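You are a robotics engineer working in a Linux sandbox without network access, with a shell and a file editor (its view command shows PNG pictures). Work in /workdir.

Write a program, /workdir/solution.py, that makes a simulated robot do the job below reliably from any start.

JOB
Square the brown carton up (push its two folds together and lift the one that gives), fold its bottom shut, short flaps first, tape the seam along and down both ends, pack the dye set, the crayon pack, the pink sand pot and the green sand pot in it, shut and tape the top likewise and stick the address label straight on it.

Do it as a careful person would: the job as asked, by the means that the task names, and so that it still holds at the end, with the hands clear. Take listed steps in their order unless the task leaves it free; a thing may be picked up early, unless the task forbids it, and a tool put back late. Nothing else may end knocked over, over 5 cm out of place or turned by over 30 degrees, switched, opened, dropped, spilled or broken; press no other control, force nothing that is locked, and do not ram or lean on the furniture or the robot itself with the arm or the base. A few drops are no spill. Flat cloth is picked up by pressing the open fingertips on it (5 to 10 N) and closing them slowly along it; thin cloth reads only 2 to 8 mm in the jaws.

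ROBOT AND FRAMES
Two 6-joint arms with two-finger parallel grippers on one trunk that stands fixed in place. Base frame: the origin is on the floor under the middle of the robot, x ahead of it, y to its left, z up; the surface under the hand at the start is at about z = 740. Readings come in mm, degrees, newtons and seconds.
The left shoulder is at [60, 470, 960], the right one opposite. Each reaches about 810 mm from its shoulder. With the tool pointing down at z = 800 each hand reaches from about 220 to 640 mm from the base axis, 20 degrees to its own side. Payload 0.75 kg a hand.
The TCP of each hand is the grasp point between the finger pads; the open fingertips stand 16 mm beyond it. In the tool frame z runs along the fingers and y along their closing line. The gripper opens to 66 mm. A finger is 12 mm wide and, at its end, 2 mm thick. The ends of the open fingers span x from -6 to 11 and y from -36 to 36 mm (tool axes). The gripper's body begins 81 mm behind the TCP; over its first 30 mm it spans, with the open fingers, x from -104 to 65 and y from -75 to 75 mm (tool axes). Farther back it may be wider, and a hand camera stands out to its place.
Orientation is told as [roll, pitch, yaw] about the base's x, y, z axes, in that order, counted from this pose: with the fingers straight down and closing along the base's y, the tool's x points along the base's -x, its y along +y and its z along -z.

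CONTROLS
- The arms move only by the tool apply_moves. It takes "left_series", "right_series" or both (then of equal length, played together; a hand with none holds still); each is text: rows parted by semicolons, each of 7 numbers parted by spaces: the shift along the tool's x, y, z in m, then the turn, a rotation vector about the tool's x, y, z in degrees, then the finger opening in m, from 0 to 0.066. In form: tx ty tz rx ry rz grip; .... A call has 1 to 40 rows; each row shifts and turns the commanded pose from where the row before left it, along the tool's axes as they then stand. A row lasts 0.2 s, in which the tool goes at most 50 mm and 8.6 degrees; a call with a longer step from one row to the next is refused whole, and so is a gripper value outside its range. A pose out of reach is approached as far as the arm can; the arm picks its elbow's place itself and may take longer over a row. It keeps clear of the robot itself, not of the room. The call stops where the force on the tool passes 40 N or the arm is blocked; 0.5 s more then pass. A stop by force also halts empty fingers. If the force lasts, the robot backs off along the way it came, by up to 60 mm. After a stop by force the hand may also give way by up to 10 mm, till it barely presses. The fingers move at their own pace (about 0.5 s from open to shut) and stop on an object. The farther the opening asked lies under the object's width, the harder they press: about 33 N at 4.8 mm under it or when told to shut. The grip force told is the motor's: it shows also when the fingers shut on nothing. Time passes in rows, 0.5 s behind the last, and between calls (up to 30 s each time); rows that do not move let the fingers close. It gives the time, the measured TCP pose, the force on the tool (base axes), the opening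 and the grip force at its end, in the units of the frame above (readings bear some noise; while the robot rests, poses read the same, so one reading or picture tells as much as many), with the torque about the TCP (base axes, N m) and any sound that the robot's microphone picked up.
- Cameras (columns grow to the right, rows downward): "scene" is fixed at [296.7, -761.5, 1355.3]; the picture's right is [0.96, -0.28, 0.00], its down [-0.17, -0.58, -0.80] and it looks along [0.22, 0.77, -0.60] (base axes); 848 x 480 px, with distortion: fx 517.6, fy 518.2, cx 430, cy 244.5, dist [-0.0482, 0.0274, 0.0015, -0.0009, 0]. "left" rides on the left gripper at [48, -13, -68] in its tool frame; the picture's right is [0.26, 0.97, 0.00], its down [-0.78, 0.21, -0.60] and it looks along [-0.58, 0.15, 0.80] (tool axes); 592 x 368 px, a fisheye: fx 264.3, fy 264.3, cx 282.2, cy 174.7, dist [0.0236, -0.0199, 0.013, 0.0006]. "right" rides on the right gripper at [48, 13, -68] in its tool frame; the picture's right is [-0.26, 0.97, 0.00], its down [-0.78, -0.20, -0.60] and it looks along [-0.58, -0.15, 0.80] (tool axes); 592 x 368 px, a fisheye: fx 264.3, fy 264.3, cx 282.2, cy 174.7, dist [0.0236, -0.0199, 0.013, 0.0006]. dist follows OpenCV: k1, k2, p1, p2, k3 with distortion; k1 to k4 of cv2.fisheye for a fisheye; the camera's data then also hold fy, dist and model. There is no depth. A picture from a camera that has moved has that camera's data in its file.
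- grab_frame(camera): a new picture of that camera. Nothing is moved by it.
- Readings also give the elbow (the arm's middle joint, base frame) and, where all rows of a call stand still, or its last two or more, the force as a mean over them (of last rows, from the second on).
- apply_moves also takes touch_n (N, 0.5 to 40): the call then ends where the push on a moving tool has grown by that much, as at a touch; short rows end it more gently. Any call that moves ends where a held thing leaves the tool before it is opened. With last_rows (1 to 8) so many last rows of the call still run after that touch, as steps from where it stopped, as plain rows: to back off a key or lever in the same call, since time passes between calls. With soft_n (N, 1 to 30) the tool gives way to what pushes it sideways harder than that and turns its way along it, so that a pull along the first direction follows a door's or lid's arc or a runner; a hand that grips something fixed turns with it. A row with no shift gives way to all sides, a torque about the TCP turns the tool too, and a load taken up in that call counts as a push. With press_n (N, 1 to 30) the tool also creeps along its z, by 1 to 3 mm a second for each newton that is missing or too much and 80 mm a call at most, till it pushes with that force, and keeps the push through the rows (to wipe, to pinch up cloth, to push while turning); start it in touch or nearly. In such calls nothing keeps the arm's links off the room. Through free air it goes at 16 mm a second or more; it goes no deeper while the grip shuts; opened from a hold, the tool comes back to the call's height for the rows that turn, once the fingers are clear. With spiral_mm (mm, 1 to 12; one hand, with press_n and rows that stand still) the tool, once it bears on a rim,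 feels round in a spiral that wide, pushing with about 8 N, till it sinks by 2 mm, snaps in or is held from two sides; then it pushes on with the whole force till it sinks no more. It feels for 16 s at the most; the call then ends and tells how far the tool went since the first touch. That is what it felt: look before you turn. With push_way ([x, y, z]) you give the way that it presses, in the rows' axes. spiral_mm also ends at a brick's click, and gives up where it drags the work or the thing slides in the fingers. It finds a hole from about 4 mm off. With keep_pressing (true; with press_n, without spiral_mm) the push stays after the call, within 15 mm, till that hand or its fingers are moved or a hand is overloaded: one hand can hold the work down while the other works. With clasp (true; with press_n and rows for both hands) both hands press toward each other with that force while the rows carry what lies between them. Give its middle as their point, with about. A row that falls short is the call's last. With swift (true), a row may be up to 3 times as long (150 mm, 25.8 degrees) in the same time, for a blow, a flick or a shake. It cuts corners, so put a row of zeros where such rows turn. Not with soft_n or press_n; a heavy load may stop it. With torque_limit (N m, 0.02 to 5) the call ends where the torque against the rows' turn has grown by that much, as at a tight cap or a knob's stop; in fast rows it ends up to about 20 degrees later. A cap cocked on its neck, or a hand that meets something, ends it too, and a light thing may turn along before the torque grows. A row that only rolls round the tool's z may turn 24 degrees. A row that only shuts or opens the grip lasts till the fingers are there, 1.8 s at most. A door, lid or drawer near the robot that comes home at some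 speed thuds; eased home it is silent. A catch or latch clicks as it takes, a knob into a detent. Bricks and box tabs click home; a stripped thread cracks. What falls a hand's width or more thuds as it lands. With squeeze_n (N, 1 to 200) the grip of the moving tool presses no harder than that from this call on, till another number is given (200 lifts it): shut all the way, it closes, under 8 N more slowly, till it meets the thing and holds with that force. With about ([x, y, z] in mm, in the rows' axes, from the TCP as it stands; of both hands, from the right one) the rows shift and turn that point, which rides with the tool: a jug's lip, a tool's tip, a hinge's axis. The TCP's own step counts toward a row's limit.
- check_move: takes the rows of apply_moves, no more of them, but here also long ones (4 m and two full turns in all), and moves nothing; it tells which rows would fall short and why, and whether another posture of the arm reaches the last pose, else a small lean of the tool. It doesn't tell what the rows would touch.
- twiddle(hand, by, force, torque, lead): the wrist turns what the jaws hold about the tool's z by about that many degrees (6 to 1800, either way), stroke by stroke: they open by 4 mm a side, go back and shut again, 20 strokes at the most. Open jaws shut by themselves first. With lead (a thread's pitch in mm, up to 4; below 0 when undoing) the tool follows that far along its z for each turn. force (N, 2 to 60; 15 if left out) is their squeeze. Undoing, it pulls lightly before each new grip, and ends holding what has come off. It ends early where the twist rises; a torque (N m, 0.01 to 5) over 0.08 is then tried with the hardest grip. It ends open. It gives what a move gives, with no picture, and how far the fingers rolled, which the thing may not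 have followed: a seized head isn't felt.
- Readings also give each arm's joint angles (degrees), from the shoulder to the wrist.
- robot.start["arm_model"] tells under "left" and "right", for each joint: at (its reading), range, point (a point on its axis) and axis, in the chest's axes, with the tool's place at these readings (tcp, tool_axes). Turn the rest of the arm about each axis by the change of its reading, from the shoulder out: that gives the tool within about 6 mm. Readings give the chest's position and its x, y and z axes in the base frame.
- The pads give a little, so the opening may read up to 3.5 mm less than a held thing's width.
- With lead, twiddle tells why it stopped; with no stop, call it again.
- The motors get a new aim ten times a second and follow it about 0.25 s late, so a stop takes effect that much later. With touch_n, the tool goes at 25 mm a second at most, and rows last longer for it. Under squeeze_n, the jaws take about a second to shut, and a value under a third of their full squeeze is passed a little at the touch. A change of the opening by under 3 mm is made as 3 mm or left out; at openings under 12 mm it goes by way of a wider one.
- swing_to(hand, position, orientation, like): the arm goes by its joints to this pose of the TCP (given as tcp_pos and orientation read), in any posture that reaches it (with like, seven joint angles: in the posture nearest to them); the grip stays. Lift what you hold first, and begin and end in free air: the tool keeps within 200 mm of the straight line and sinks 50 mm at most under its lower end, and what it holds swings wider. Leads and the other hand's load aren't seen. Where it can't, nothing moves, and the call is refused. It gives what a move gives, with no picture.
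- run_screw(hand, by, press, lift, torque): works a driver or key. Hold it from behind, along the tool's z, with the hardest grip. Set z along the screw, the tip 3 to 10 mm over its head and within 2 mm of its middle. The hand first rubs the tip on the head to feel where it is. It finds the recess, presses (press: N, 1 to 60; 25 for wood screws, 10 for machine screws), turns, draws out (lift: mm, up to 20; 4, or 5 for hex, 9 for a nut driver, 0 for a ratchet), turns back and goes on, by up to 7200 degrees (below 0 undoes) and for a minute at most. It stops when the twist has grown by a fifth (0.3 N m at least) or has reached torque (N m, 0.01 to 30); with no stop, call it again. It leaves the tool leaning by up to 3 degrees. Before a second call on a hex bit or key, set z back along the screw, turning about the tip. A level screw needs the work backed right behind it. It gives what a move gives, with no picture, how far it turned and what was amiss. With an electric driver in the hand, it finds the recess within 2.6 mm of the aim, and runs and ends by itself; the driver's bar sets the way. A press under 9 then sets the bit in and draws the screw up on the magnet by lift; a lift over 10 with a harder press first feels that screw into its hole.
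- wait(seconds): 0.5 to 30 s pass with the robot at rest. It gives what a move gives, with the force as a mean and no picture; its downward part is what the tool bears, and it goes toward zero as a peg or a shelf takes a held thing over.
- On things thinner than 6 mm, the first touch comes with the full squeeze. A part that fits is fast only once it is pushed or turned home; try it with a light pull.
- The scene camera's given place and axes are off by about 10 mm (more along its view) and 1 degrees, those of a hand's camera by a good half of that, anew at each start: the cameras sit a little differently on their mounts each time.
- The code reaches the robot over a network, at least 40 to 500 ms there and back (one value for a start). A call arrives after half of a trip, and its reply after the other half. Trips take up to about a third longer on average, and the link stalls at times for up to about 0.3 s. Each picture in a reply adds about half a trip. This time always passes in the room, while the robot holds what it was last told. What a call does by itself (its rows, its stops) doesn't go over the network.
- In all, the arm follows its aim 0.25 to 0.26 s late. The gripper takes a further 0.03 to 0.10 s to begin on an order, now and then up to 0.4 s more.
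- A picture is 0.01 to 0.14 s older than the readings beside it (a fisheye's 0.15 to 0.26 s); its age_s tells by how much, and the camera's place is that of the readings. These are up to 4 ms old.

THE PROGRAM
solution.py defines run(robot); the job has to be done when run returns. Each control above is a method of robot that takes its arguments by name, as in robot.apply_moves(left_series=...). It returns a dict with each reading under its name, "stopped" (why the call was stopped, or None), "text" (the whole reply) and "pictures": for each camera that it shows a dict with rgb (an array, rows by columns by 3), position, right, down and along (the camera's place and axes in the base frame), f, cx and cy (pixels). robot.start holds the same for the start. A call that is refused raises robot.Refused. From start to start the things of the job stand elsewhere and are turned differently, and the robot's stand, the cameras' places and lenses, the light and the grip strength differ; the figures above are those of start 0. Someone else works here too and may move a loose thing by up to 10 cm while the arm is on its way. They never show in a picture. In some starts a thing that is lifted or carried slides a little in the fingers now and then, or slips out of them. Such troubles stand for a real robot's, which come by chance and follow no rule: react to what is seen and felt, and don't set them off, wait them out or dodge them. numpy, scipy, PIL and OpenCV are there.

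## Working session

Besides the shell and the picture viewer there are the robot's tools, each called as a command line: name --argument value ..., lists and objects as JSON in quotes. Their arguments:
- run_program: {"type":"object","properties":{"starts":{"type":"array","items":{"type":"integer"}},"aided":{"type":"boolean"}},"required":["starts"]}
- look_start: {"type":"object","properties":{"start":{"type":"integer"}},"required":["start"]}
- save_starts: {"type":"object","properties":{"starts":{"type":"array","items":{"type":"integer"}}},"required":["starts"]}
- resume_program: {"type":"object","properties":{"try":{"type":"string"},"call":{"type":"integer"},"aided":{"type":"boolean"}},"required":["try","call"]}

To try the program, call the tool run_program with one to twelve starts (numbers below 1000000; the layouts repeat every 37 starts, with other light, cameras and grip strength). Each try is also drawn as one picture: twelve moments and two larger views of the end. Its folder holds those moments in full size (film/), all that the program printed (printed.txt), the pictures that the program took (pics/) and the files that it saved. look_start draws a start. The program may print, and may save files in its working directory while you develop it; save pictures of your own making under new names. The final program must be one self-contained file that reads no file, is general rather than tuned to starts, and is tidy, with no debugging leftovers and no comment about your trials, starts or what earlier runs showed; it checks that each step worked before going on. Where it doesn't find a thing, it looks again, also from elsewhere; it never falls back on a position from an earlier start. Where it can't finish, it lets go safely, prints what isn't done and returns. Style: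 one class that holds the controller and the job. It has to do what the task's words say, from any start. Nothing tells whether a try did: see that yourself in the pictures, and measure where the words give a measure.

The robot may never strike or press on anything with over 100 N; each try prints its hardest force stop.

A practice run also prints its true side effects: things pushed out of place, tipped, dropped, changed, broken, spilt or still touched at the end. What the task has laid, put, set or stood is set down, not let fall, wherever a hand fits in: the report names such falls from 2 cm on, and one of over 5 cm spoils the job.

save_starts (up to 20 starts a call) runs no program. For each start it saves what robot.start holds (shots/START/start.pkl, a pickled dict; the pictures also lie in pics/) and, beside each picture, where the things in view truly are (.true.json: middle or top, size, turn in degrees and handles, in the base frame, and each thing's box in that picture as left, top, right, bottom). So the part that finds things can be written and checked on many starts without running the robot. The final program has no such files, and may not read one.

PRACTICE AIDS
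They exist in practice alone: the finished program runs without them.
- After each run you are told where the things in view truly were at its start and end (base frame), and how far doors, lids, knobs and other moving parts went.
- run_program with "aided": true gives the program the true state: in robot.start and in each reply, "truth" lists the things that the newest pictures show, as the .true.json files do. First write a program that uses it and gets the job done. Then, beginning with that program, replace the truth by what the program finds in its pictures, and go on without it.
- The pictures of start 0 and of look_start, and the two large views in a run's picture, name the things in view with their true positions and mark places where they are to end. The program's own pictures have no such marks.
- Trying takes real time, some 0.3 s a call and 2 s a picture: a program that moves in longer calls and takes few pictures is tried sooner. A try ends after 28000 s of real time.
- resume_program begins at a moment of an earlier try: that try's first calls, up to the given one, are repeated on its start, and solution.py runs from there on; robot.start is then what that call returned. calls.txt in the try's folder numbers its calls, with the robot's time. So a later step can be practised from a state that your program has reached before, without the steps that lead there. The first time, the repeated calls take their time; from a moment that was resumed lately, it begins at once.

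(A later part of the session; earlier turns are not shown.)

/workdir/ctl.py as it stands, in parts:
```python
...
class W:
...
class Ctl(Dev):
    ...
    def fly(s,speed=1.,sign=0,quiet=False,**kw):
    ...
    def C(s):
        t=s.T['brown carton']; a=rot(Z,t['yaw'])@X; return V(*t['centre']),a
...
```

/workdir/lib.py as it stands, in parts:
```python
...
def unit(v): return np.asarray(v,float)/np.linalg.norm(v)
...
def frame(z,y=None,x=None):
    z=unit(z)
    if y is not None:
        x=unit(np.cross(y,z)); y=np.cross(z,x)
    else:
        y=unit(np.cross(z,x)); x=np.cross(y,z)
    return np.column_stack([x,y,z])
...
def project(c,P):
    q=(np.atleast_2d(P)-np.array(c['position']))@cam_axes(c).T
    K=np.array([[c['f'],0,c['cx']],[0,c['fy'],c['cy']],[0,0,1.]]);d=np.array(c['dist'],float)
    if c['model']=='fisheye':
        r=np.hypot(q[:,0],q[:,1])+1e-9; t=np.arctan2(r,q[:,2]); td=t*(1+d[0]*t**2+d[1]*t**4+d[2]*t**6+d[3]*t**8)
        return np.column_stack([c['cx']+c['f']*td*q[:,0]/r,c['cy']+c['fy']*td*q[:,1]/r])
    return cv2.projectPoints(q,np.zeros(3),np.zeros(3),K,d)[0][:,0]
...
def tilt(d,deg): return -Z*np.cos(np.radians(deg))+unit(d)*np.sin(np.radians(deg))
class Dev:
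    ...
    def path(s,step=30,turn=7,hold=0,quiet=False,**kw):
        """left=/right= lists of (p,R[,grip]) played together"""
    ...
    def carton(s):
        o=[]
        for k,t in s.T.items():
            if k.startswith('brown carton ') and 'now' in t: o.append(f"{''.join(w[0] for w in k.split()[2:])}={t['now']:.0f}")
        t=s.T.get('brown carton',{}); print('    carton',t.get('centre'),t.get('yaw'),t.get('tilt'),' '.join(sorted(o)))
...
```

```bash
cd /workdir; cat steps.py; cat solution.py; cat dry.py; cat lg
```

```text
from ctl import *
def square(s,bl=30,br=42,Fc=22,Fd=15,top=95):
    C,a=s.C(); C[2]=740
    L=C-110*a; Rr=C+260*a
    RL=frame(tilt(a,bl),x=-a); RR=frame(tilt(-a,br),x=a)
    s.move(left=W(tool(L-22*a+50*Z,RL),RL,66),right=W(tool(Rr+22*a+50*Z,RR),RR,66),quiet=True)
    s.move(left=W(tool(L-22*a+25*Z,RL)),right=W(tool(Rr+22*a+25*Z,RR)),step=10,quiet=True)
    for h in H: s.touch(h,-35*Z)
    s.move(left=W(s.want['left'][0]+15*a,F=-2*Z),right=W(s.want['right'][0]-20*a,F=-2*Z),step=4,quiet=True)
    s.move(left=[W(F=-Fd*Z),W(F=-Fd*Z+(Fc-8)*a)],right=[W(),W(F=-Fc*a)],fstep=4,quiet=True)
    p0=s.want['right'][0]
    def arc(t): t=np.radians(t); return p0+150*((np.cos(t)-1)*a+(np.sin(t)-.035)*Z)
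    s.move(right=W(arc(12)),step=4,quiet=True);s.carton()
    s.move(right=[W(arc(20),F=-12*a),W(arc(30),F=-6*a)],left=W(F=-10*Z+4*a),step=8,quiet=True)
    s.move(right=[W(arc(38),F=-3*a-Z),W(arc(45))],left=W(F=-2*Z),step=10,quiet=True)
    tip=s.want['left'][0]+16*RL[:,2]; RL2=frame(tilt(a,55),x=-a)
    s.move(left=W(tool(tip+8*Z,RL2),RL2,F=0*Z),turn=4,quiet=True)
    s.move(right=[W(arc(t)) for t in np.linspace(53,top,6)],step=12,quiet=True);s.carton()
    s.call('wait',seconds=10)
    s.move(right=[W(arc(t),F=0*Z) for t in np.linspace(top-8,45,6)]+[W(arc(45)+30*a)],step=15,quiet=True)
    s.move(left=[W(s.want['left'][0]+20*Z-10*a),W(s.want['left'][0]+200*Z-40*a,RL)],right=W(s.want['right'][0]+100*Z+20*a),quiet=True);s.carton()
def ang(s,n): return s.T['brown carton '+n]['now']
def standup(s,End=V(455,-100,0)):
    C,a=s.C(); C[2]=740; b=rot(Z,-90)@a; th=np.radians(ang(s,'left wall')); zb=5+150*np.sin(th)
    E=C+(150*np.cos(th)-50)*a+124*b+zb*Z
    Rf=frame(-b,x=a); Rp=lambda g: rot(-a,g)@Rf; R=Rp(35)
    s.move(right=[W(E+130*Z+60*a,Rp(80)),W(tool(E-7*b+80*Z,R),R),W(tool(E-7*b+14*Z,R))],quiet=True)
    s.go('right',tool(E-28*b,R),step=12); P=tool(E-34*b+26*Z,R); s.go('right',P,g=0,step=8); s.carton()
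    pts=[]
    for g in np.linspace(42,90,6):
        t=(g-35)/55; p=P+(End-P)*t; gg=np.radians(90*t**.7); p[2]=740+233*np.sin(gg)+(P[2]-740)*np.cos(gg)+8; pts.append(W(p,Rp(g)))
    for k in (0,2,4): s.move(right=pts[k:k+2],step=15,turn=4); s.carton()
def geo(s):
    """standing carton: corner B (back-left), a along back wall to the right, f outward of back wall"""
    t=s.T['brown carton back wall']; a=rot(Z,s.T['brown carton']['yaw'])@X; f=rot(Z,90)@a
    c=V(*t['centre']); c[2]=0; return c-110*a-1.75*f,a,f
def box(s):
    """standing carton: centre M, a, f from the truth"""
    t=s.T['brown carton']; a=rot(Z,t['yaw'])@X; f=rot(Z,90)@a
    M=(V(*t['centre'])+V(*s.T['brown carton back wall']['centre']))/2; M[2]=0; return M,a,f
def best(s,h,p,z,x):
    """of the two tool frames with this z and +-x, the one with the smaller wrist roll"""
    c=[frame(z,x=k*x) for k in(1,-1)]
    return min(c,key=lambda R:abs(ik(h,p,R)[5]) if ik(h,p,R) is not None else 999)
def shortflaps(s,zh,top=120,hold=10):
    M,a,f=box(s); out={'left':-a,'right':a}; R={h:best(s,h,M+110*out[h]+zh*Z,tilt(-out[h],40),Z) for h in H}
    def wp(h,ph,r,off):
        p=np.radians(ph); d=np.cos(p)*Z-np.sin(p)*out[h]; n=np.sin(p)*Z+np.cos(p)*out[h]
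        return W(tool(M+110*out[h]+zh*Z+r*d+off*n,R[h]),R[h],50)
    s.move(**{h:[wp(h,0,130,50),wp(h,0,58,30)] for h in H},quiet=True)
    s.move(**{h:[wp(h,0,58,8),wp(h,15,56,8),wp(h,30,52,8)] for h in H},step=8); s.carton()
    s.move(**{h:[wp(h,50,48,8),wp(h,70,44,8),wp(h,90,40,8)] for h in H},step=8); s.carton()
    s.move(**{h:[wp(h,105,38,8),wp(h,top,38,8)] for h in H},step=8); s.carton()
    s.call('wait',seconds=hold); s.carton()
    s.move(**{h:[wp(h,90,40,8),wp(h,45,50,8),wp(h,10,110,30)] for h in H},step=20,quiet=True); s.carton()
def flapW(s,h,hinge,out,ph,r,off,R,g=None,F=None):
    p=np.radians(ph); d=np.cos(p)*Z-np.sin(p)*out; n=np.sin(p)*Z+np.cos(p)*out
    return W(tool(hinge+r*d+off*n,R),R,g,F)
def back(s):
    c=V(*s.T['brown carton back wall']['centre']); c[2]=0; a=rot(Z,s.T['brown carton']['yaw'])@X; f=rot(Z,90)@a
    return c-76.75*f,a,f
def carry(s,h,M2,yaw,lift=2):
    M,a,f=back(s); p,R=s.want[h]; Q=rot(Z,yaw-s.T['brown carton']['yaw'])
    s.move(**{h:[W(p+lift*Z),W(M2+Q@(p-M)+lift*Z,Q@R),W(M2+Q@(p-M)-1*Z)]},turn=4,step=15); s.carton()
    if os.environ.get('DRY'): s.T['brown carton']['yaw']=yaw; s.T['brown carton back wall']['centre']=M2+76.75*Q@f
def closerest(s,zh):
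    """R pinches the back flap, left short flap is set. zh = hinge of the short flaps"""
    M,a,f=back(s); RL=frame(tilt(a,45),x=-Z); tip=M+77*f-75*a+(zh+52)*Z
    s.move(left=[W(tool(tip+70*Z-20*a,RL),RL,50),W(tool(tip,RL))],step=20); s.settle('left'); s.go('left',g=0,hold=1); s.carton()
    s.go('right',g=40,hold=2,quiet=True); s.go('right',s.want['right'][0]+45*Z,rot(a,12)@s.want['right'][1],quiet=True); s.carton()
    M,a,f=back(s); hr=M+110*a+zh*Z; RR=best(s,'right',hr,tilt(-a,42),Z)
    wr=lambda ph,r=55,off=7: flapW(s,'right',hr,a,ph,r,off,RR,56)
    s.move(right=[wr(0,105,-10),wr(0,100,25),wr(0,60,25)],quiet=True)
    for ph in (10,30,50,70,90,112):
        s.move(right=wr(ph),step=8); s.carton()
    s.call('wait',seconds=10); s.carton()
    s.move(right=[wr(70),wr(30,100)],quiet=True); s.carton(); s.save('shorts')
    M,a,f=back(s); hg=M-75*f+10*a+(zh+4)*Z; RF=best(s,'right',hg,tilt(f,35),Z)
    w=lambda ph,r=50,off=7: flapW(s,'right',hg,-f,ph,r,off,RF,56)
    s.move(right=[W(s.want['right'][0]+20*Z),w(0,110,30),w(0,55,25)],quiet=True)
    for ph in (10,30,50,70,90):
        s.move(right=w(ph),step=8); s.carton()
    s.go('right',F=-6*Z); s.carton(); s.save('front')
    s.go('left',g=66,hold=2,quiet=True)
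    M,a,f=back(s); hb=M+75*f-75*a+(zh+4)*Z
    wl=lambda ph,r=48,off=5: flapW(s,'left',hb-33*f,f,ph,r,off,RL,66)
    for ph,r in ((0,52),(20,52),(40,50),(60,46),(80,42),(90,42)):
        s.move(left=wl(ph,r),step=8); s.carton()
    s.go('left',F=-10*Z); s.carton()
    s.move(right=W(s.want['right'][0]+100*Z-50*f,F=0*Z),quiet=True); s.carton()
def overbend(s,h,side,zh,k=1,hold=8):
    M,a,f=back(s); hr=M+110*side*a+zh*Z+25*k*f; RR=frame(tilt(k*f,10),x=-k*f)
    wr=lambda ph,r=45,off=6: flapW(s,h,hr,side*a,ph,r,off,RR,0)
    s.move(**{h:[wr(40,125),wr(50,55,25)]},quiet=True); s.settle(h)
    for ph in (90,115,140,165):
        s.move(**{h:wr(ph)},step=8); s.carton()
    s.call('wait',seconds=hold); s.carton()
    s.move(**{h:[wr(130),wr(100),wr(80,50,40),wr(40,125)]},step=20,quiet=True); s.carton()
def turnbox(s,zh,M2,yaw):
    M,a,f=back(s); tip=M-77*f+(zh+50)*Z; R=best(s,'right',tip,-Z,a)
    s.move(right=[W(tool(tip+70*Z,R),R,50),W(tool(tip,R))],step=20,quiet=True); s.go('right',g=0,hold=1)
    carry(s,'right',M2,yaw); s.go('right',g=50,hold=1,quiet=True); s.by('right',55*Z,quiet=True); s.carton()
def longflaps(s,zh,x=-30,skew=25):
    M,a,f=back(s); out={'left':f,'right':-f}; hg={h:M+75*out[h]+x*a+(zh+4)*Z for h in H}
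    RL={'left':frame(rot(f,skew)@tilt(-f,35) if (rot(f,skew)@tilt(-f,35))@a>0 else rot(f,-skew)@tilt(-f,35),x=-f),'right':best(s,'right',hg['right'],tilt(f,45),Z)}
    if RL['left'][2,0]>0: RL['left']=RL['left']@rot(Z,180)
    w=lambda h,ph,r=52,off=7,F=0: flapW(s,h,hg[h],out[h],ph,r,off,RL[h],60,-F*(np.cos(np.radians(ph))*out[h]+np.sin(np.radians(ph))*Z))
    s.move(**{h:[w(h,0,115,40),w(h,0,58,30)] for h in H},quiet=True)
    for ph,F in ((0,0),(10,5),(30,7),(50,7),(70,7),(88,8)):
        s.move(**{h:w(h,ph,F=F) for h in H},step=8); s.carton()
    s.call('wait',seconds=8); s.carton()
    M,a,f=back(s); RT=frame(tilt(rot(Z,-10)@a,52),x=-Z); tip=M-72*a+(zh+7)*Z
    s.move(left=[w('left',60),w('left',40,60,20),W(tool(tip+75*Z+5*f,RT),RT,66)],quiet=True); s.carton(); s.settle('left')
    s.move(left=W(tool(tip+5*Z+5*f,RT),F=-5*Z),step=10); s.carton(); s.go('left',F=-12*Z); s.carton()
    s.move(right=[W(s.want['right'][0]+30*Z,F=0*Z),W(s.want['right'][0]+100*Z-80*f)],quiet=True); s.carton()
def pickgun(s):
    R=ori([0,25,10]); s.go('right',V(420,-500,960),R,quiet=True); s.pic('right')
    t=s.T['red tape gun']; G=V(*t['centre']); u=rot(Z,t['yaw'])@X; v=np.cross(Z,u); Rg=np.column_stack([u,v,Z])
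    R=frame(tilt(u,28),y=v); P=G-40*u-17*v; P[2]=746; P=tool(P,R); s.gunhome=(P,R)
    s.Rtg=frame(tilt(u,34),y=v).T@Rg
    s.go('right',P+70*Z,R,g=50,quiet=True); s.settle('right')
    s.go('right',P,step=15); s.go('right',g=0); s.gunfix()
    s.by('right',150*Z,F=4*Z,step=15); s.gunfix()
class Gun:
    def __init__(g,s,zt=913.75):
        g.s=s; g.known=set(s.T); g.zt=zt; g.fix(); g.box()
    def box(g):
        s=g.s; g.M,g.a,g.f=box(s)
    def fix(g): g.ro,g.Rtg=g.s.gunfix(); g.s.at['right']=g.ro
    def at(g,x,z,al,y=0,**k): R=gunR(-g.a,al)@g.Rtg.T; return W(g.M+x*g.a+y*g.f+(g.zt+z)*Z-R@g.ro,R,**k)
    def rep(g,c=True):
        s,a,f=g.s,g.a,g.f; G,R=s.gunpose(); r=G+R@V(141,-50,0)-g.M-g.zt*Z
        print('   roller a,f,z',V(r@a,r@f,r[2]),'alpha %.0f'%np.degrees(np.arctan2(-R[2,0],R[:,0]@a)),'w',V(R[:,2]@a,R[:,2]@f,R[2,2])*57.3)
        if c: s.carton()
        for k in s.T:
            if k not in g.known: print('   NEW',s.T[k])
def putgun(s):
    P,R=s.gunhome; s.at['right']=np.zeros(3)
    s.move(right=[W(P+200*Z,R,F=4*Z)],step=25,turn=5,quiet=True); s.move(right=W(P+45*Z),step=20,quiet=True); s.move(right=W(P+3*Z,F=0*Z),step=8); s.go('right',g=50,hold=1,quiet=True); s.by('right',90*Z,quiet=True)
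    print(s.T['red tape gun'])
def lookend(s,tag=None):
    M,a,f=box(s); x=rot(Z,-25)@a; R=frame(-Z,x=x); p=M+185*a-60*f+880*Z
    s.move(right=[W(p+60*Z-80*f,R,66),W(p)],quiet=True); s.pic('right',tag)
def longflaps2(s,zh):
    M,a,f=box(s); zl=zh+4; oL=13*f; oR=-7*f
    RR=frame(tilt(-a,36),x=-Z); RL=frame(tilt(a,48),x=-Z); RT=frame(tilt(a,22),x=-Z)
    pr=M-77*f-45*a+(zl+45)*Z+oR; pl=M+77*f-80*a+zl*Z+oL
    s.move(right=[W(tool(pr+75*Z,RR),RR,50),W(tool(pr,RR))],left=[W(tool(pl+35*f+110*Z,RL),RL,0),W(tool(pl+35*f+55*Z,RL))],step=20,quiet=True); s.settle(); s.go('right',g=0,hold=1,quiet=True); s.go('right',F=-6*Z+2*f); s.carton()
    for d,z,F in ((0,54,3),(22,50,5),(38,36,3),(44,18,1),(44,4,0)):
        s.move(left=W(tool(pl-d*f+z*Z,RL),F=-F*f-(5-F)*Z),step=8); s.carton()
    need(s,'back bottom flap',85)
    s.move(left=[W(tool(pl-40*f+2*Z,RT),RT),W(F=-18*Z)]); s.carton(); s.move(right=W(F=0*Z,g=40),quiet=True)
    M,a,f=box(s); pr=M-77*f-45*a+zl*Z+oR
    s.move(right=[W(tool(pr+95*Z,RR)),W(tool(pr+95*Z-35*f,RR),g=0),W(tool(pr+55*Z-30*f,RR))],step=20,quiet=True)
    for d,z,F in ((0,54,3),(22,48,5),(38,36,3),(46,18,1),(48,2,0)):
        s.move(right=W(tool(pr+d*f+z*Z,RR),F=F*f-(5-F)*Z),left=W(F=-18*Z-.6*F*f),step=8); s.carton()
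    need(s,'front bottom flap',85); s.go('right',F=-10*Z,quiet=True); s.call('wait',seconds=6); s.carton()
    M,a,f=box(s); tip=M-80*a+(zl+2)*Z+oL; RT=frame(tilt(a,24),x=-Z)
    s.move(right=[W(s.want['right'][0]+55*Z,F=0*Z),W(s.want['right'][0]+100*Z-80*f+80*a)],quiet=True)
    s.move(left=[W(s.want['left'][0]+65*Z,F=0*Z),W(tool(tip+65*Z,RT),RT,g=66)],step=15,quiet=True); s.carton(); s.settle('left')
    s.move(left=W(tool(tip,RT),F=-8*Z),step=10,quiet=True); s.go('left',F=-16*Z); s.carton()
def need(s,n,v):
    if ang(s,n)<v and not os.environ.get('DRY'): s.pic('scene'); raise RuntimeError(n)
import sys; sys.path.insert(0,'/workdir')
from steps import *
def run(robot):
    s=Ctl(robot); s.load('closed45'); zh=908
    pickgun(s); s.move(right=W(s.want['right'][0]+120*Z)); g=Gun(s); at=g.at; a=g.a; print(s.q('right'))
    s.fly(right=at(175,40,125),sign=1,speed=.8); print(s.q('right')); s.settle('right'); s.pic('scene'); g.box(); g.fix(); g.rep(); s.save('gun45')
    s.move(right=[at(145,-55,150)],step=12,turn=4); g.fix(); s.move(right=at(138,-55,150),step=8); g.rep(); s.save('farwall')
    s.move(right=at(126,-55,150),step=3); g.rep(0)
    for F in (2,4,6): s.move(right=at(126,-55,150,F=-F*a),step=4); g.rep(0)
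    for z in (-40,-25,-10,0):
        s.move(right=at(126,z,150),step=4); g.rep(0)
    s.carton(); s.pic('scene')
    s.move(right=at(135,15,125,F=0*Z),step=4); g.rep(0)
    s.move(right=at(105,25,110),step=4); g.rep(0)
    s.move(right=at(105,12,110,F=-5*Z),step=4); g.rep(0)
    s.move(right=at(70,12,115,F=-5*Z),step=4); g.rep()
"""kinematic dry run of solution.py: python3 dry.py [start|state]"""
import sys,pickle,json,runpy,os,copy
sys.path.insert(0,'/workdir')
from ctl import *
class Mock:
    class Refused(Exception): pass
    def __init__(s,arg):
        s.shot=pickle.load(open('/workdir/shots/9/start.pkl','rb'))
        if arg.isdigit():
            s.shot=pickle.load(open(f'/workdir/shots/{arg}/start.pkl','rb')); s.start=dict(s.shot); T={}
            for c in ('scene','left','right'):
                for t in json.load(open(f'/workdir/shots/{arg}/pics/000_{c}.true.json'))['things']: T[t['name']]=t
            s.start['truth']=list(T.values())
        else:
            d=pickle.load(open(f'/workdir/st/{arg}.pkl','rb')); s.start=d['r']; s.start['truth']=list(d['T'].values())
        s.r=dict(s.start); s.r['stopped']=None; s.r.pop('truth')
        s.P={h:(V(*s.r[h+'_tcp_pos']),ori(s.r[h+'_orientation'])) for h in H}
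        if not arg.isdigit(): s.P=dict(d['cmd'])
        s.Q={h:np.delete(V(*s.r[h+'_joint angles']),2) for h in H}
    def apply_moves(s,**kw):
        s.r=dict(s.r); n=0
        for h in H:
            if h+'_series' in kw:
                p,R=s.P[h]; rows=kw[h+'_series'].split(';'); n=len(rows)
                for row in rows:
                    v=V(*map(float,row.split())); p=p+R@v[:3]*1000; R=R@Rot.from_rotvec(np.radians(v[3:6])).as_matrix(); s.Q[h]=iknear(h,p,R,s.Q[h])
                s.P[h]=(p,R); s.r[h+'_tcp_pos']=list(p); s.r[h+'_orientation']=list(rpy(R)); s.r[h+'_joint angles']=list(np.insert(s.Q[h],2,0))
        s.r['time_s']+=n*.2+.8
        return s.r
    def wait(s,seconds): s.r['time_s']+=seconds; return s.r
    def grab_frame(s,camera): return {'pictures':{camera:s.shot['pictures'][camera]}}
os.makedirs('/tmp/dry',exist_ok=True); os.chdir('/tmp/dry')
os.environ['DRY']='1'
Dev.save=lambda s,n:None
m=Mock(sys.argv[1] if len(sys.argv)>1 else '9')
runpy.run_path('/workdir/solution.py')['run'](m)
print('dry ok, time',m.r['time_s'],file=sys.stderr)
#!/bin/bash
cat $(bash /workdir/last.sh)/log.txt
```

```bash
cd /workdir
bash lg; cat last.sh; ls runs | tail -5; ls runs/055_start9 runs/055_start9/pics | head -60; nproc; free -g
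```

```text
[136|307]  r p=[ 398.1 -519.9  760.1] e=[-2.1  1.1 -0. ] eo=[-0.8  1.   0.1] F=[-3.4  0.5  3.5] g=50.5/0.2  
[137|308]  r p=[ 400.  -520.9  760.1] e=[-0.2  0.1 -0. ] eo=[-0.6  0.6 -0.2] F=[-2.5  0.7  2.9] g=21.6/23.0  
   gun  roller [ 592.  -519.5  769. ] in tool [-172.3  -31.5   79.3] slip(u,v,w) [ 0.6 -6.7 -0.9] alpha 0 w [ 0. -0. 57.]
[138|311]  r p=[ 401.5 -517.1  906.7] e=[ 1.3  3.9 -3.4] eo=[0.1 0.3 0.2] F=[ 1.4 -0.8 -9.2] g=21.6/23.1  
   gun  roller [ 596.1 -516.8  893.1] in tool [-163.4  -34.1  101. ] slip(u,v,w) [ 0.9  0.6 -0.9] alpha 7 w [ 7.  0. 57.]
[139|313]  r p=[ 402.1 -516.3 1026.9] e=[ 1.9  4.7 -3.2] eo=[0.3 0.1 1.1] F=[ 0.9 -0.3 -8.4] g=21.6/23.1  
   gun  roller [ 597.6 -516.7 1018.1] in tool [-165.3  -38.    97.5] slip(u,v,w) [-1.1 -0.  -1.8] alpha 6 w [ 6.  2. 57.]
[-14.6 -17.8 119.4  15.   53.9 -32. ]
[140|322]  r p=[ 533.6 -358.1 1091.3] e=[ 3.3  1.4 -1.9] eo=[ 1.7  1.7 -1.1] F=[-4.5 -0.2 -4.3] g=21.6/23.5  
[ -5.4   5.1  98.1  65.2  59.2 131.9]
   gun  roller [ 430.2 -256.7  941. ] in tool [-178.3  -32.3  100.2] slip(u,v,w) [-1.  -1.5  0.4] alpha 56 w [-45. -35.   2.]
   roller a,f,z [169.4  -7.2  27.2] alpha 124 w [  0.5 -57.3   2.2]
    carton [271.0, -161.0, 864.0] -53.0 90 bbf=89 btf=1 bw=93 fbf=90 ftf=1 lbf=90 ltf=-1 lw=87 rbf=92 rtf=1 rw=87
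SAVED gun45 call 143 /workdir/runs/055_start9
[144|328]  r p=[ 546.7 -381.7  937.2] e=[ 0.4 -0.7  5.8] eo=[ 0.5  1.3 -0.9] F=[-5.1  1.4 -1.2] g=21.6/23.0  
   gun  roller [ 419.9 -229.7  865.2] in tool [-182.2  -30.4  101.3] slip(u,v,w) [ 0.2 -1.8  0.2] alpha 29 w [-46. -33.   2.]
[145|329]  r p=[ 544.7 -375.9  938.5] e=[0.8 0.7 2.8] eo=[ 0.7  1.7 -0.7] F=[ 6.2 -1.6 -6.8] g=21.6/23.1  
   roller a,f,z [135.5   1.4 -46.3] alpha 152 w [ -0.5 -57.3   1. ]
    carton [271.0, -161.0, 864.0] -53.0 90 bbf=89 btf=1 bw=93 fbf=90 ftf=1 lbf=90 ltf=-1 lw=87 rbf=92 rtf=1 rw=87
SAVED farwall call 145 /workdir/runs/055_start9
[146|331]  r p=[ 538.9 -369.6  935.6] e=[ 2.2 -2.5 -0.1] eo=[ 0.7  1.6 -1.4] F=[ 7.4 -3.7 -7.8] g=21.6/22.8  
     {'heard': 'rip'}
   roller a,f,z [127.2   5.3 -50.8] alpha 151 w [ -1.9 -57.3   0.9]
[147|332]  r p=[ 536.5 -366.5  934.8] e=[-0.2  0.6 -0.9] eo=[-1. -1. -0.] F=[ 5.  -2.8 -7. ] g=21.6/22.6  
   roller a,f,z [127.2   1.5 -61.5] alpha 148 w [ -0.4 -57.3  -0.1]
[148|332]  r p=[ 535.6 -365.3  933.9] e=[-1.1  1.8 -1.8] eo=[-1.3 -1.   0.4] F=[ 6.7 -3.5 -8.2] g=21.6/22.7  
   roller a,f,z [126.8  -0.  -63.4] alpha 148 w [ -0.1 -57.3  -0. ]
[149|334]  r p=[ 534.9 -362.3  934.2] e=[-1.8  4.8 -1.5] eo=[-1.3 -1.   0.7] F=[ 7.6 -4.4 -6.2] g=21.9/22.7  
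   roller a,f,z [126.9  -1.9 -72.1] alpha 145 w [  1.4 -57.3  -1.1]
[150|335]  r p=[ 533.7 -359.   944.7] e=[-3.   8.1 -6. ] eo=[-1.1 -0.3  1.5] F=[ 2.9 -2.  -8.8] g=22.1/23.2  
   roller a,f,z [127.4  -4.2 -69.3] alpha 143 w [  2.3 -57.2  -0.9]
[151|337]  r p=[ 532.9 -358.5  960.9] e=[-3.8  8.6 -4.8] eo=[-1.2 -0.4  1.4] F=[ 3.3 -1.6 -8.9] g=22.1/22.8  
   roller a,f,z [126.8  -1.8 -54.1] alpha 142 w [  1.6 -57.3  -1. ]
[152|338]  r p=[ 532.5 -358.5  974.6] e=[-4.2  8.6 -6.1] eo=[-1.2 -0.3  1.5] F=[ 3.1 -2.2 -9.1] g=22.4/22.8  
   roller a,f,z [126.8  -1.8 -41.1] alpha 142 w [  1.6 -57.3  -1. ]
[153|340]  r p=[ 532.7 -358.3  985.3] e=[-4.   8.8 -5.4] eo=[-1.1 -0.2  1.6] F=[ 3.5 -1.8 -8.7] g=22.4/22.9  
   roller a,f,z [126.8  -1.8 -30.1] alpha 142 w [  1.6 -57.3  -1. ]
    carton [271.0, -161.0, 864.0] -53.0 90 bbf=89 btf=1 bw=93 fbf=90 ftf=1 lbf=90 ltf=-1 lw=87 rbf=92 rtf=1 rw=87
[155|346]  r p=[ 511.6 -334.8 1075.2] e=[ 0.1 -1.2 -6. ] eo=[-1.4 -0.1  0.6] F=[ 2.6 -0.6 -7.2] g=22.4/22.9  
   roller a,f,z [157.8   0.3  -6.4] alpha 117 w [  0.9 -57.3  -1. ]
[156|351]  r p=[ 466.  -275.5 1114.3] e=[-0.8 -1.3 -9.2] eo=[-1.3  0.7  0.5] F=[ 2.1  0.2 -6.7] g=22.4/23.2  
   roller a,f,z [127.4   2.1  11.6] alpha 103 w [  0.4 -57.3  -1. ]
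[157|353]  r p=[ 466.  -275.5 1100. ] e=[ -0.8  -1.3 -10.5] eo=[-3.5 -1.3  2.4] F=[-0.6 -0.3 -1.7] g=22.1/23.2  
   roller a,f,z [137.    1.   -6.5] alpha 100 w [  1.6 -57.3  -1. ]
[158|355]  r p=[ 460.1 -271.5 1090. ] e=[  4.9 -12.7 -11. ] eo=[-6.2 -4.2  2.3] F=[ 8.5 -2.  -3. ] g=22.4/23.1  
   roller a,f,z [128.4  -0.4 -16.9] alpha 100 w [  2.3 -57.2  -1.5]
    carton [271.0, -161.0, 864.0] -53.0 90 bbf=89 btf=1 bw=93 fbf=90 ftf=1 lbf=90 ltf=-1 lw=87 rbf=92 rtf=1 rw=87
ls -d /workdir/runs/* | sort -V | tail -${1:-1} | head -1
051_start9
052_start9
053_start9
054_start9
055_start9
runs/055_start9:
132_right.pkl
143_scene.pkl
154_scene.pkl
calls.txt
film
film.png
log.txt
pics
printed.txt
solution.py

runs/055_start9/pics:
174_right.json
174_right.png
187_scene.json
187_scene.png
198_scene.json
198_scene.png
2
               total        used        free      shared  buff/cache   available
Mem:               3           0           3           0           0           3
Swap:              0           0           0
```

```bash
cd /workdir; ls runs/055_start9/film; cat runs/055_start9/printed.txt | tail -30; tail -30 runs/055_start9/calls.txt | cut -c1-150
```

```text
00_242s.png
01_256s.png
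02_256s.png
03_270s.png
04_286s.png
05_303s.png
06_303s.png
07_322s.png
08_324s.png
09_340s.png
10_340s.png
11_355s.png
129 293.0 s apply_moves
130 294.2 s apply_moves
131 299.7 s apply_moves
132 299.9 s grab_frame
133 302.9 s apply_moves
134 304.0 s apply_moves
135 305.2 s apply_moves
136 307.1 s apply_moves
137 308.2 s apply_moves
138 311.1 s apply_moves
139 312.7 s apply_moves
140 321.5 s apply_moves
141 322.8 s apply_moves
142 324.0 s apply_moves
143 324.3 s grab_frame
144 328.0 s apply_moves
145 329.0 s apply_moves
146 330.6 s apply_moves
147 331.6 s apply_moves
148 332.5 s apply_moves
149 333.5 s apply_moves
150 335.1 s apply_moves
151 336.6 s apply_moves
152 338.2 s apply_moves
153 339.6 s apply_moves
154 339.9 s grab_frame
155 345.8 s apply_moves
156 351.0 s apply_moves
157 352.6 s apply_moves
158 354.8 s apply_moves
```

View /workdir/runs/055_start9/film.png

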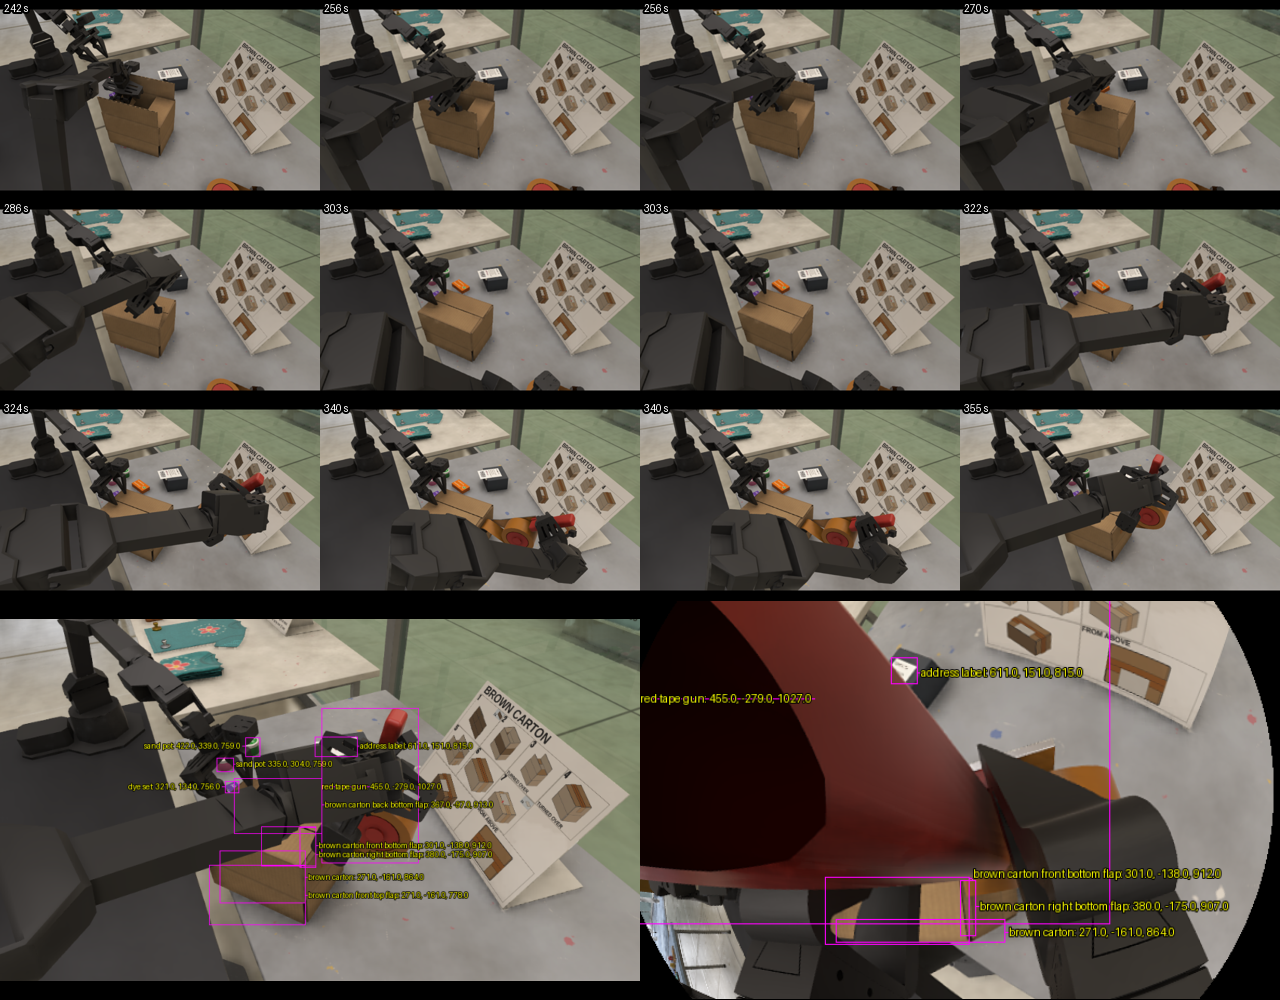

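```bash
cd /workdir; cat mont.py; ls shots/9 shots/9/pics; python3 mont.py v/m.png 3 560 $(for i in 0 1 2 3 5 7 11 14 20 26 30 35; do echo shots/$i/pics/000_scene.png; done); python3 -c "import cv2,scipy;print(cv2.__version__,scipy.__version__,hasattr(cv2,'SIFT_create'))"
```

```text
import sys,glob
from PIL import Image,ImageDraw
# mont.py out cols width files...
out,cols,w=sys.argv[1],int(sys.argv[2]),int(sys.argv[3]); fs=sys.argv[4:]
ims=[Image.open(f).convert('RGB') for f in fs]; h=max(int(m.height*w/m.width) for m in ims)
W=Image.new('RGB',(w*cols,h*((len(ims)+cols-1)//cols)))
for i,(m,f) in enumerate(zip(ims,fs)):
    m=m.resize((w,int(m.height*w/m.width)),Image.LANCZOS); ImageDraw.Draw(m).text((3,3),f.split('/')[-1],fill='yellow'); W.paste(m,((i%cols)*w,(i//cols)*h))
W.save(out)
shots/9:
pics
start.pkl

shots/9/pics:
000_left.json
000_left.png
000_left.true.json
000_right.json
000_right.png
000_right.true.json
000_scene.json
000_scene.png
000_scene.true.json
4.12.0 1.16.1 True
```

View /workdir/v/m.png

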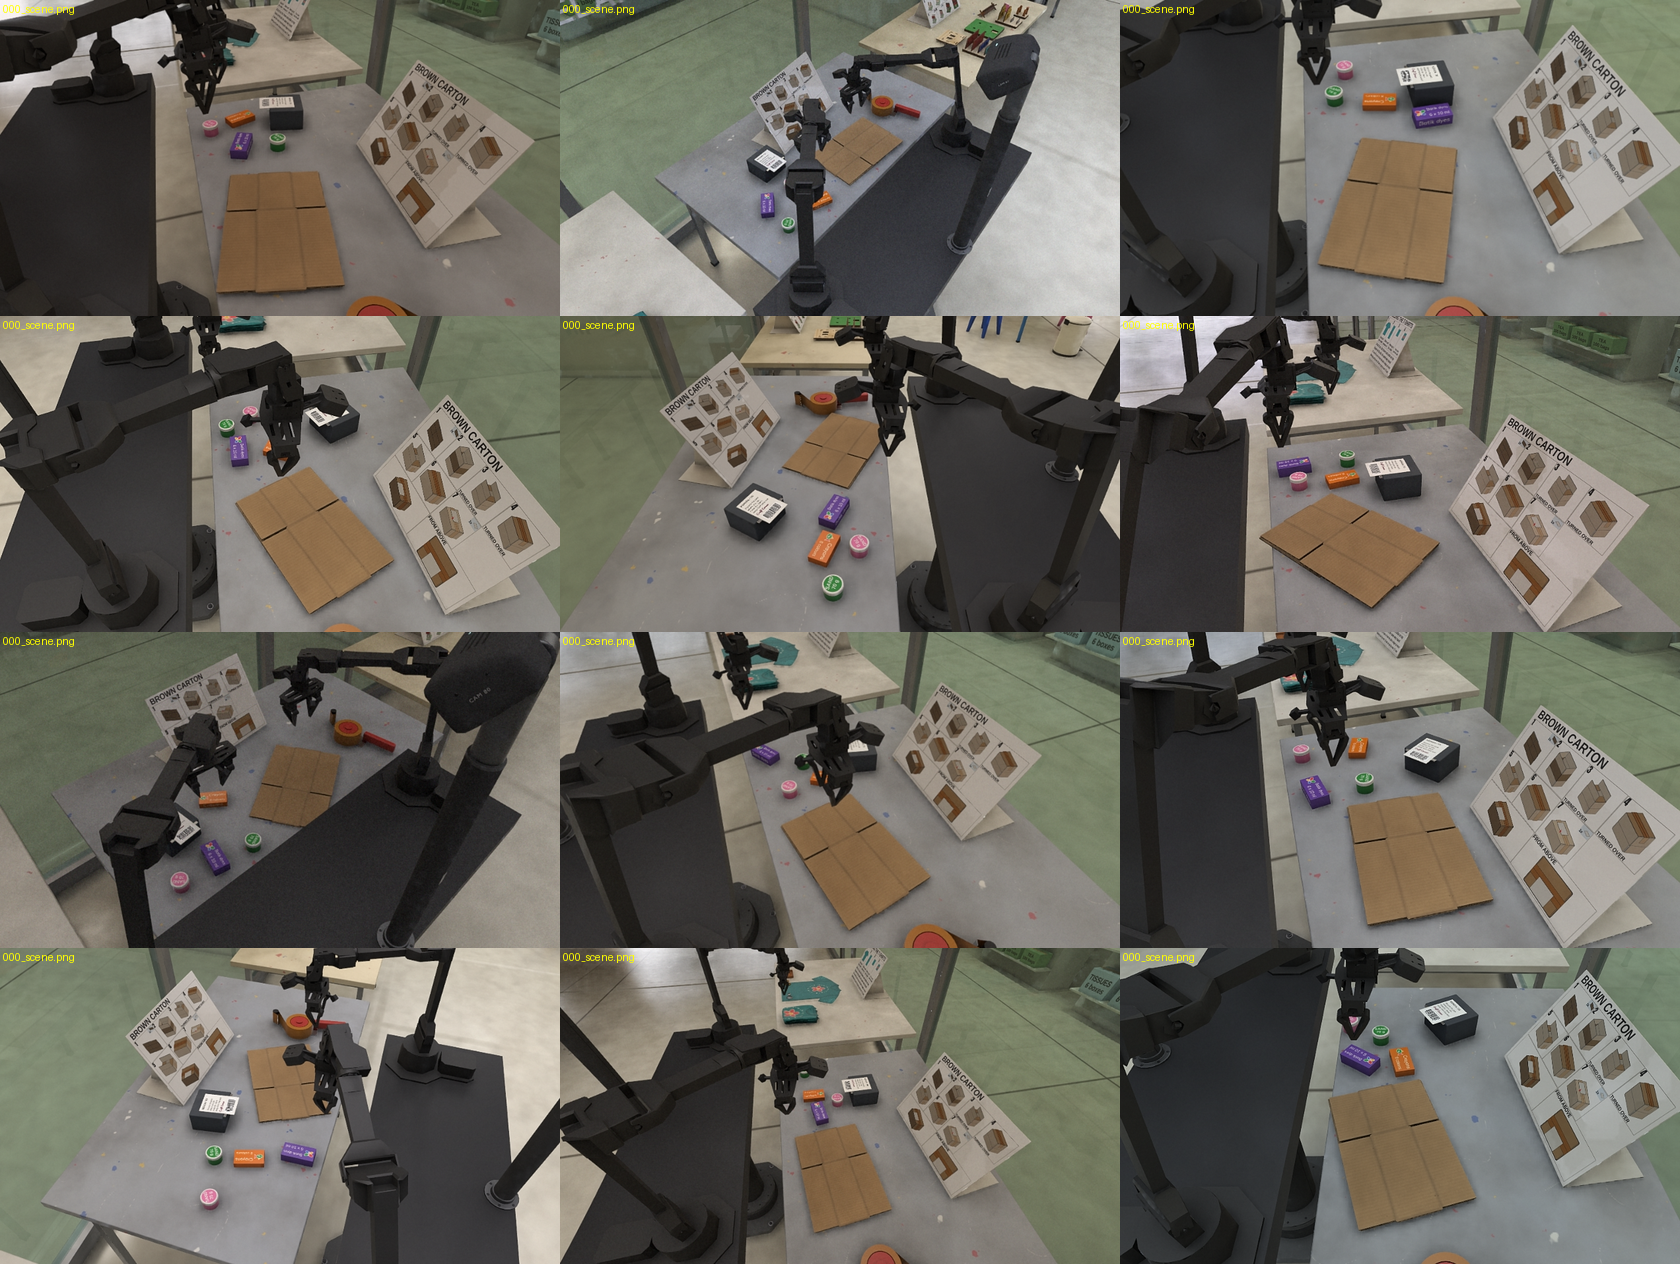

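```bash
cd /workdir; cat > solution.py <<'E'
import sys; sys.path.insert(0,'/workdir')
from steps import *
def camat(c0,h,p,R):
    c=dict(c0); o,r,al=CAM[h]; r=unit(r); al=unit(al-r*(al@r)); c.update(position=p+R@o,right=R@r,along=R@al,down=R@np.cross(al,r)); return c
def run(robot):
    s=Ctl(robot); C,a=s.C(); C[2]=745; b=np.cross(Z,a); P=np.array([C+x*a+y*b for x in(-110,260) for y in(-122,122)]); rng=np.random.default_rng(1)
    park={'left':W(V(330,420,1080),ori([0,0,0])),'right':W(V(330,-480,1080),ori([0,0,0]))}
    s.fly(**park,quiet=True)
    for h in H:
        sg=1 if h=='left' else -1; c0=robot.start['pictures'][h]; L=[]
        while len(L)<16:
            p=V(rng.uniform(250,520),sg*rng.uniform(-220,400),rng.uniform(870,1120)); z=tilt(rot(Z,rng.uniform(0,360))@X,rng.uniform(0,55)); R=frame(z,x=rot(Z,rng.uniform(0,360))@X)
            q=ik(h,p,R)
            if q is None or q[2]<30 or q[4]<20 or q[4]>120 or abs(q[5])>160 or abs(q[3])>100 or q[1]<-60: continue
            w=fk(h,q)[3]
            if w[0]<215 or max((p+R@V(x,0,-120))[0] for x in(-112,65))>560: continue
            uv=project(camat(c0,h,p,R),P); d=np.hypot(uv[:,0]-290,uv[:,1]-180)
            if d.max()>260 or uv[:,1].min()<8 or uv[:,1].max()>340 or uv[:,1].mean()>190: continue
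            L.append((p,R,q))
        q=s.qw[h]
        while L:
            i=min(range(len(L)),key=lambda i:np.abs((L[i][2]-q)*V(2,2,2,1,1,1)).max()); p,R,q=L.pop(i)
            s.fly(**{h:W(p,R)},sign=1,quiet=True); s.pic(h)
        s.fly(**{h:park[h]},sign=1,quiet=True)
    s.carton()
E
python3 dry.py 9; python3 dry.py 1; python3 dry.py 2
```

```text
dry ok, time 121.60000000000004
dry ok, time 123.39999999999999
Traceback (most recent call last):
  File "/workdir/dry.py", line 36, in <module>
    runpy.run_path('/workdir/solution.py')['run'](m)
    ~~~~~~~~~~~~~~~~~~~~~~~~~~~~~~~~~~~~~~~~~~~~~^^^
  File "/workdir/solution.py", line 6, in run
    s=Ctl(robot); C,a=s.C(); C[2]=745; b=np.cross(Z,a); P=np.array([C+x*a+y*b for x in(-110,260) for y in(-122,122)]); rng=np.random.default_rng(1)
                      ~~~^^
  File "/workdir/ctl.py", line 123, in C
    t=s.T['brown carton']; a=rot(Z,t['yaw'])@X; return V(*t['centre']),a
      ~~~^^^^^^^^^^^^^^^^
KeyError: 'brown carton'
```

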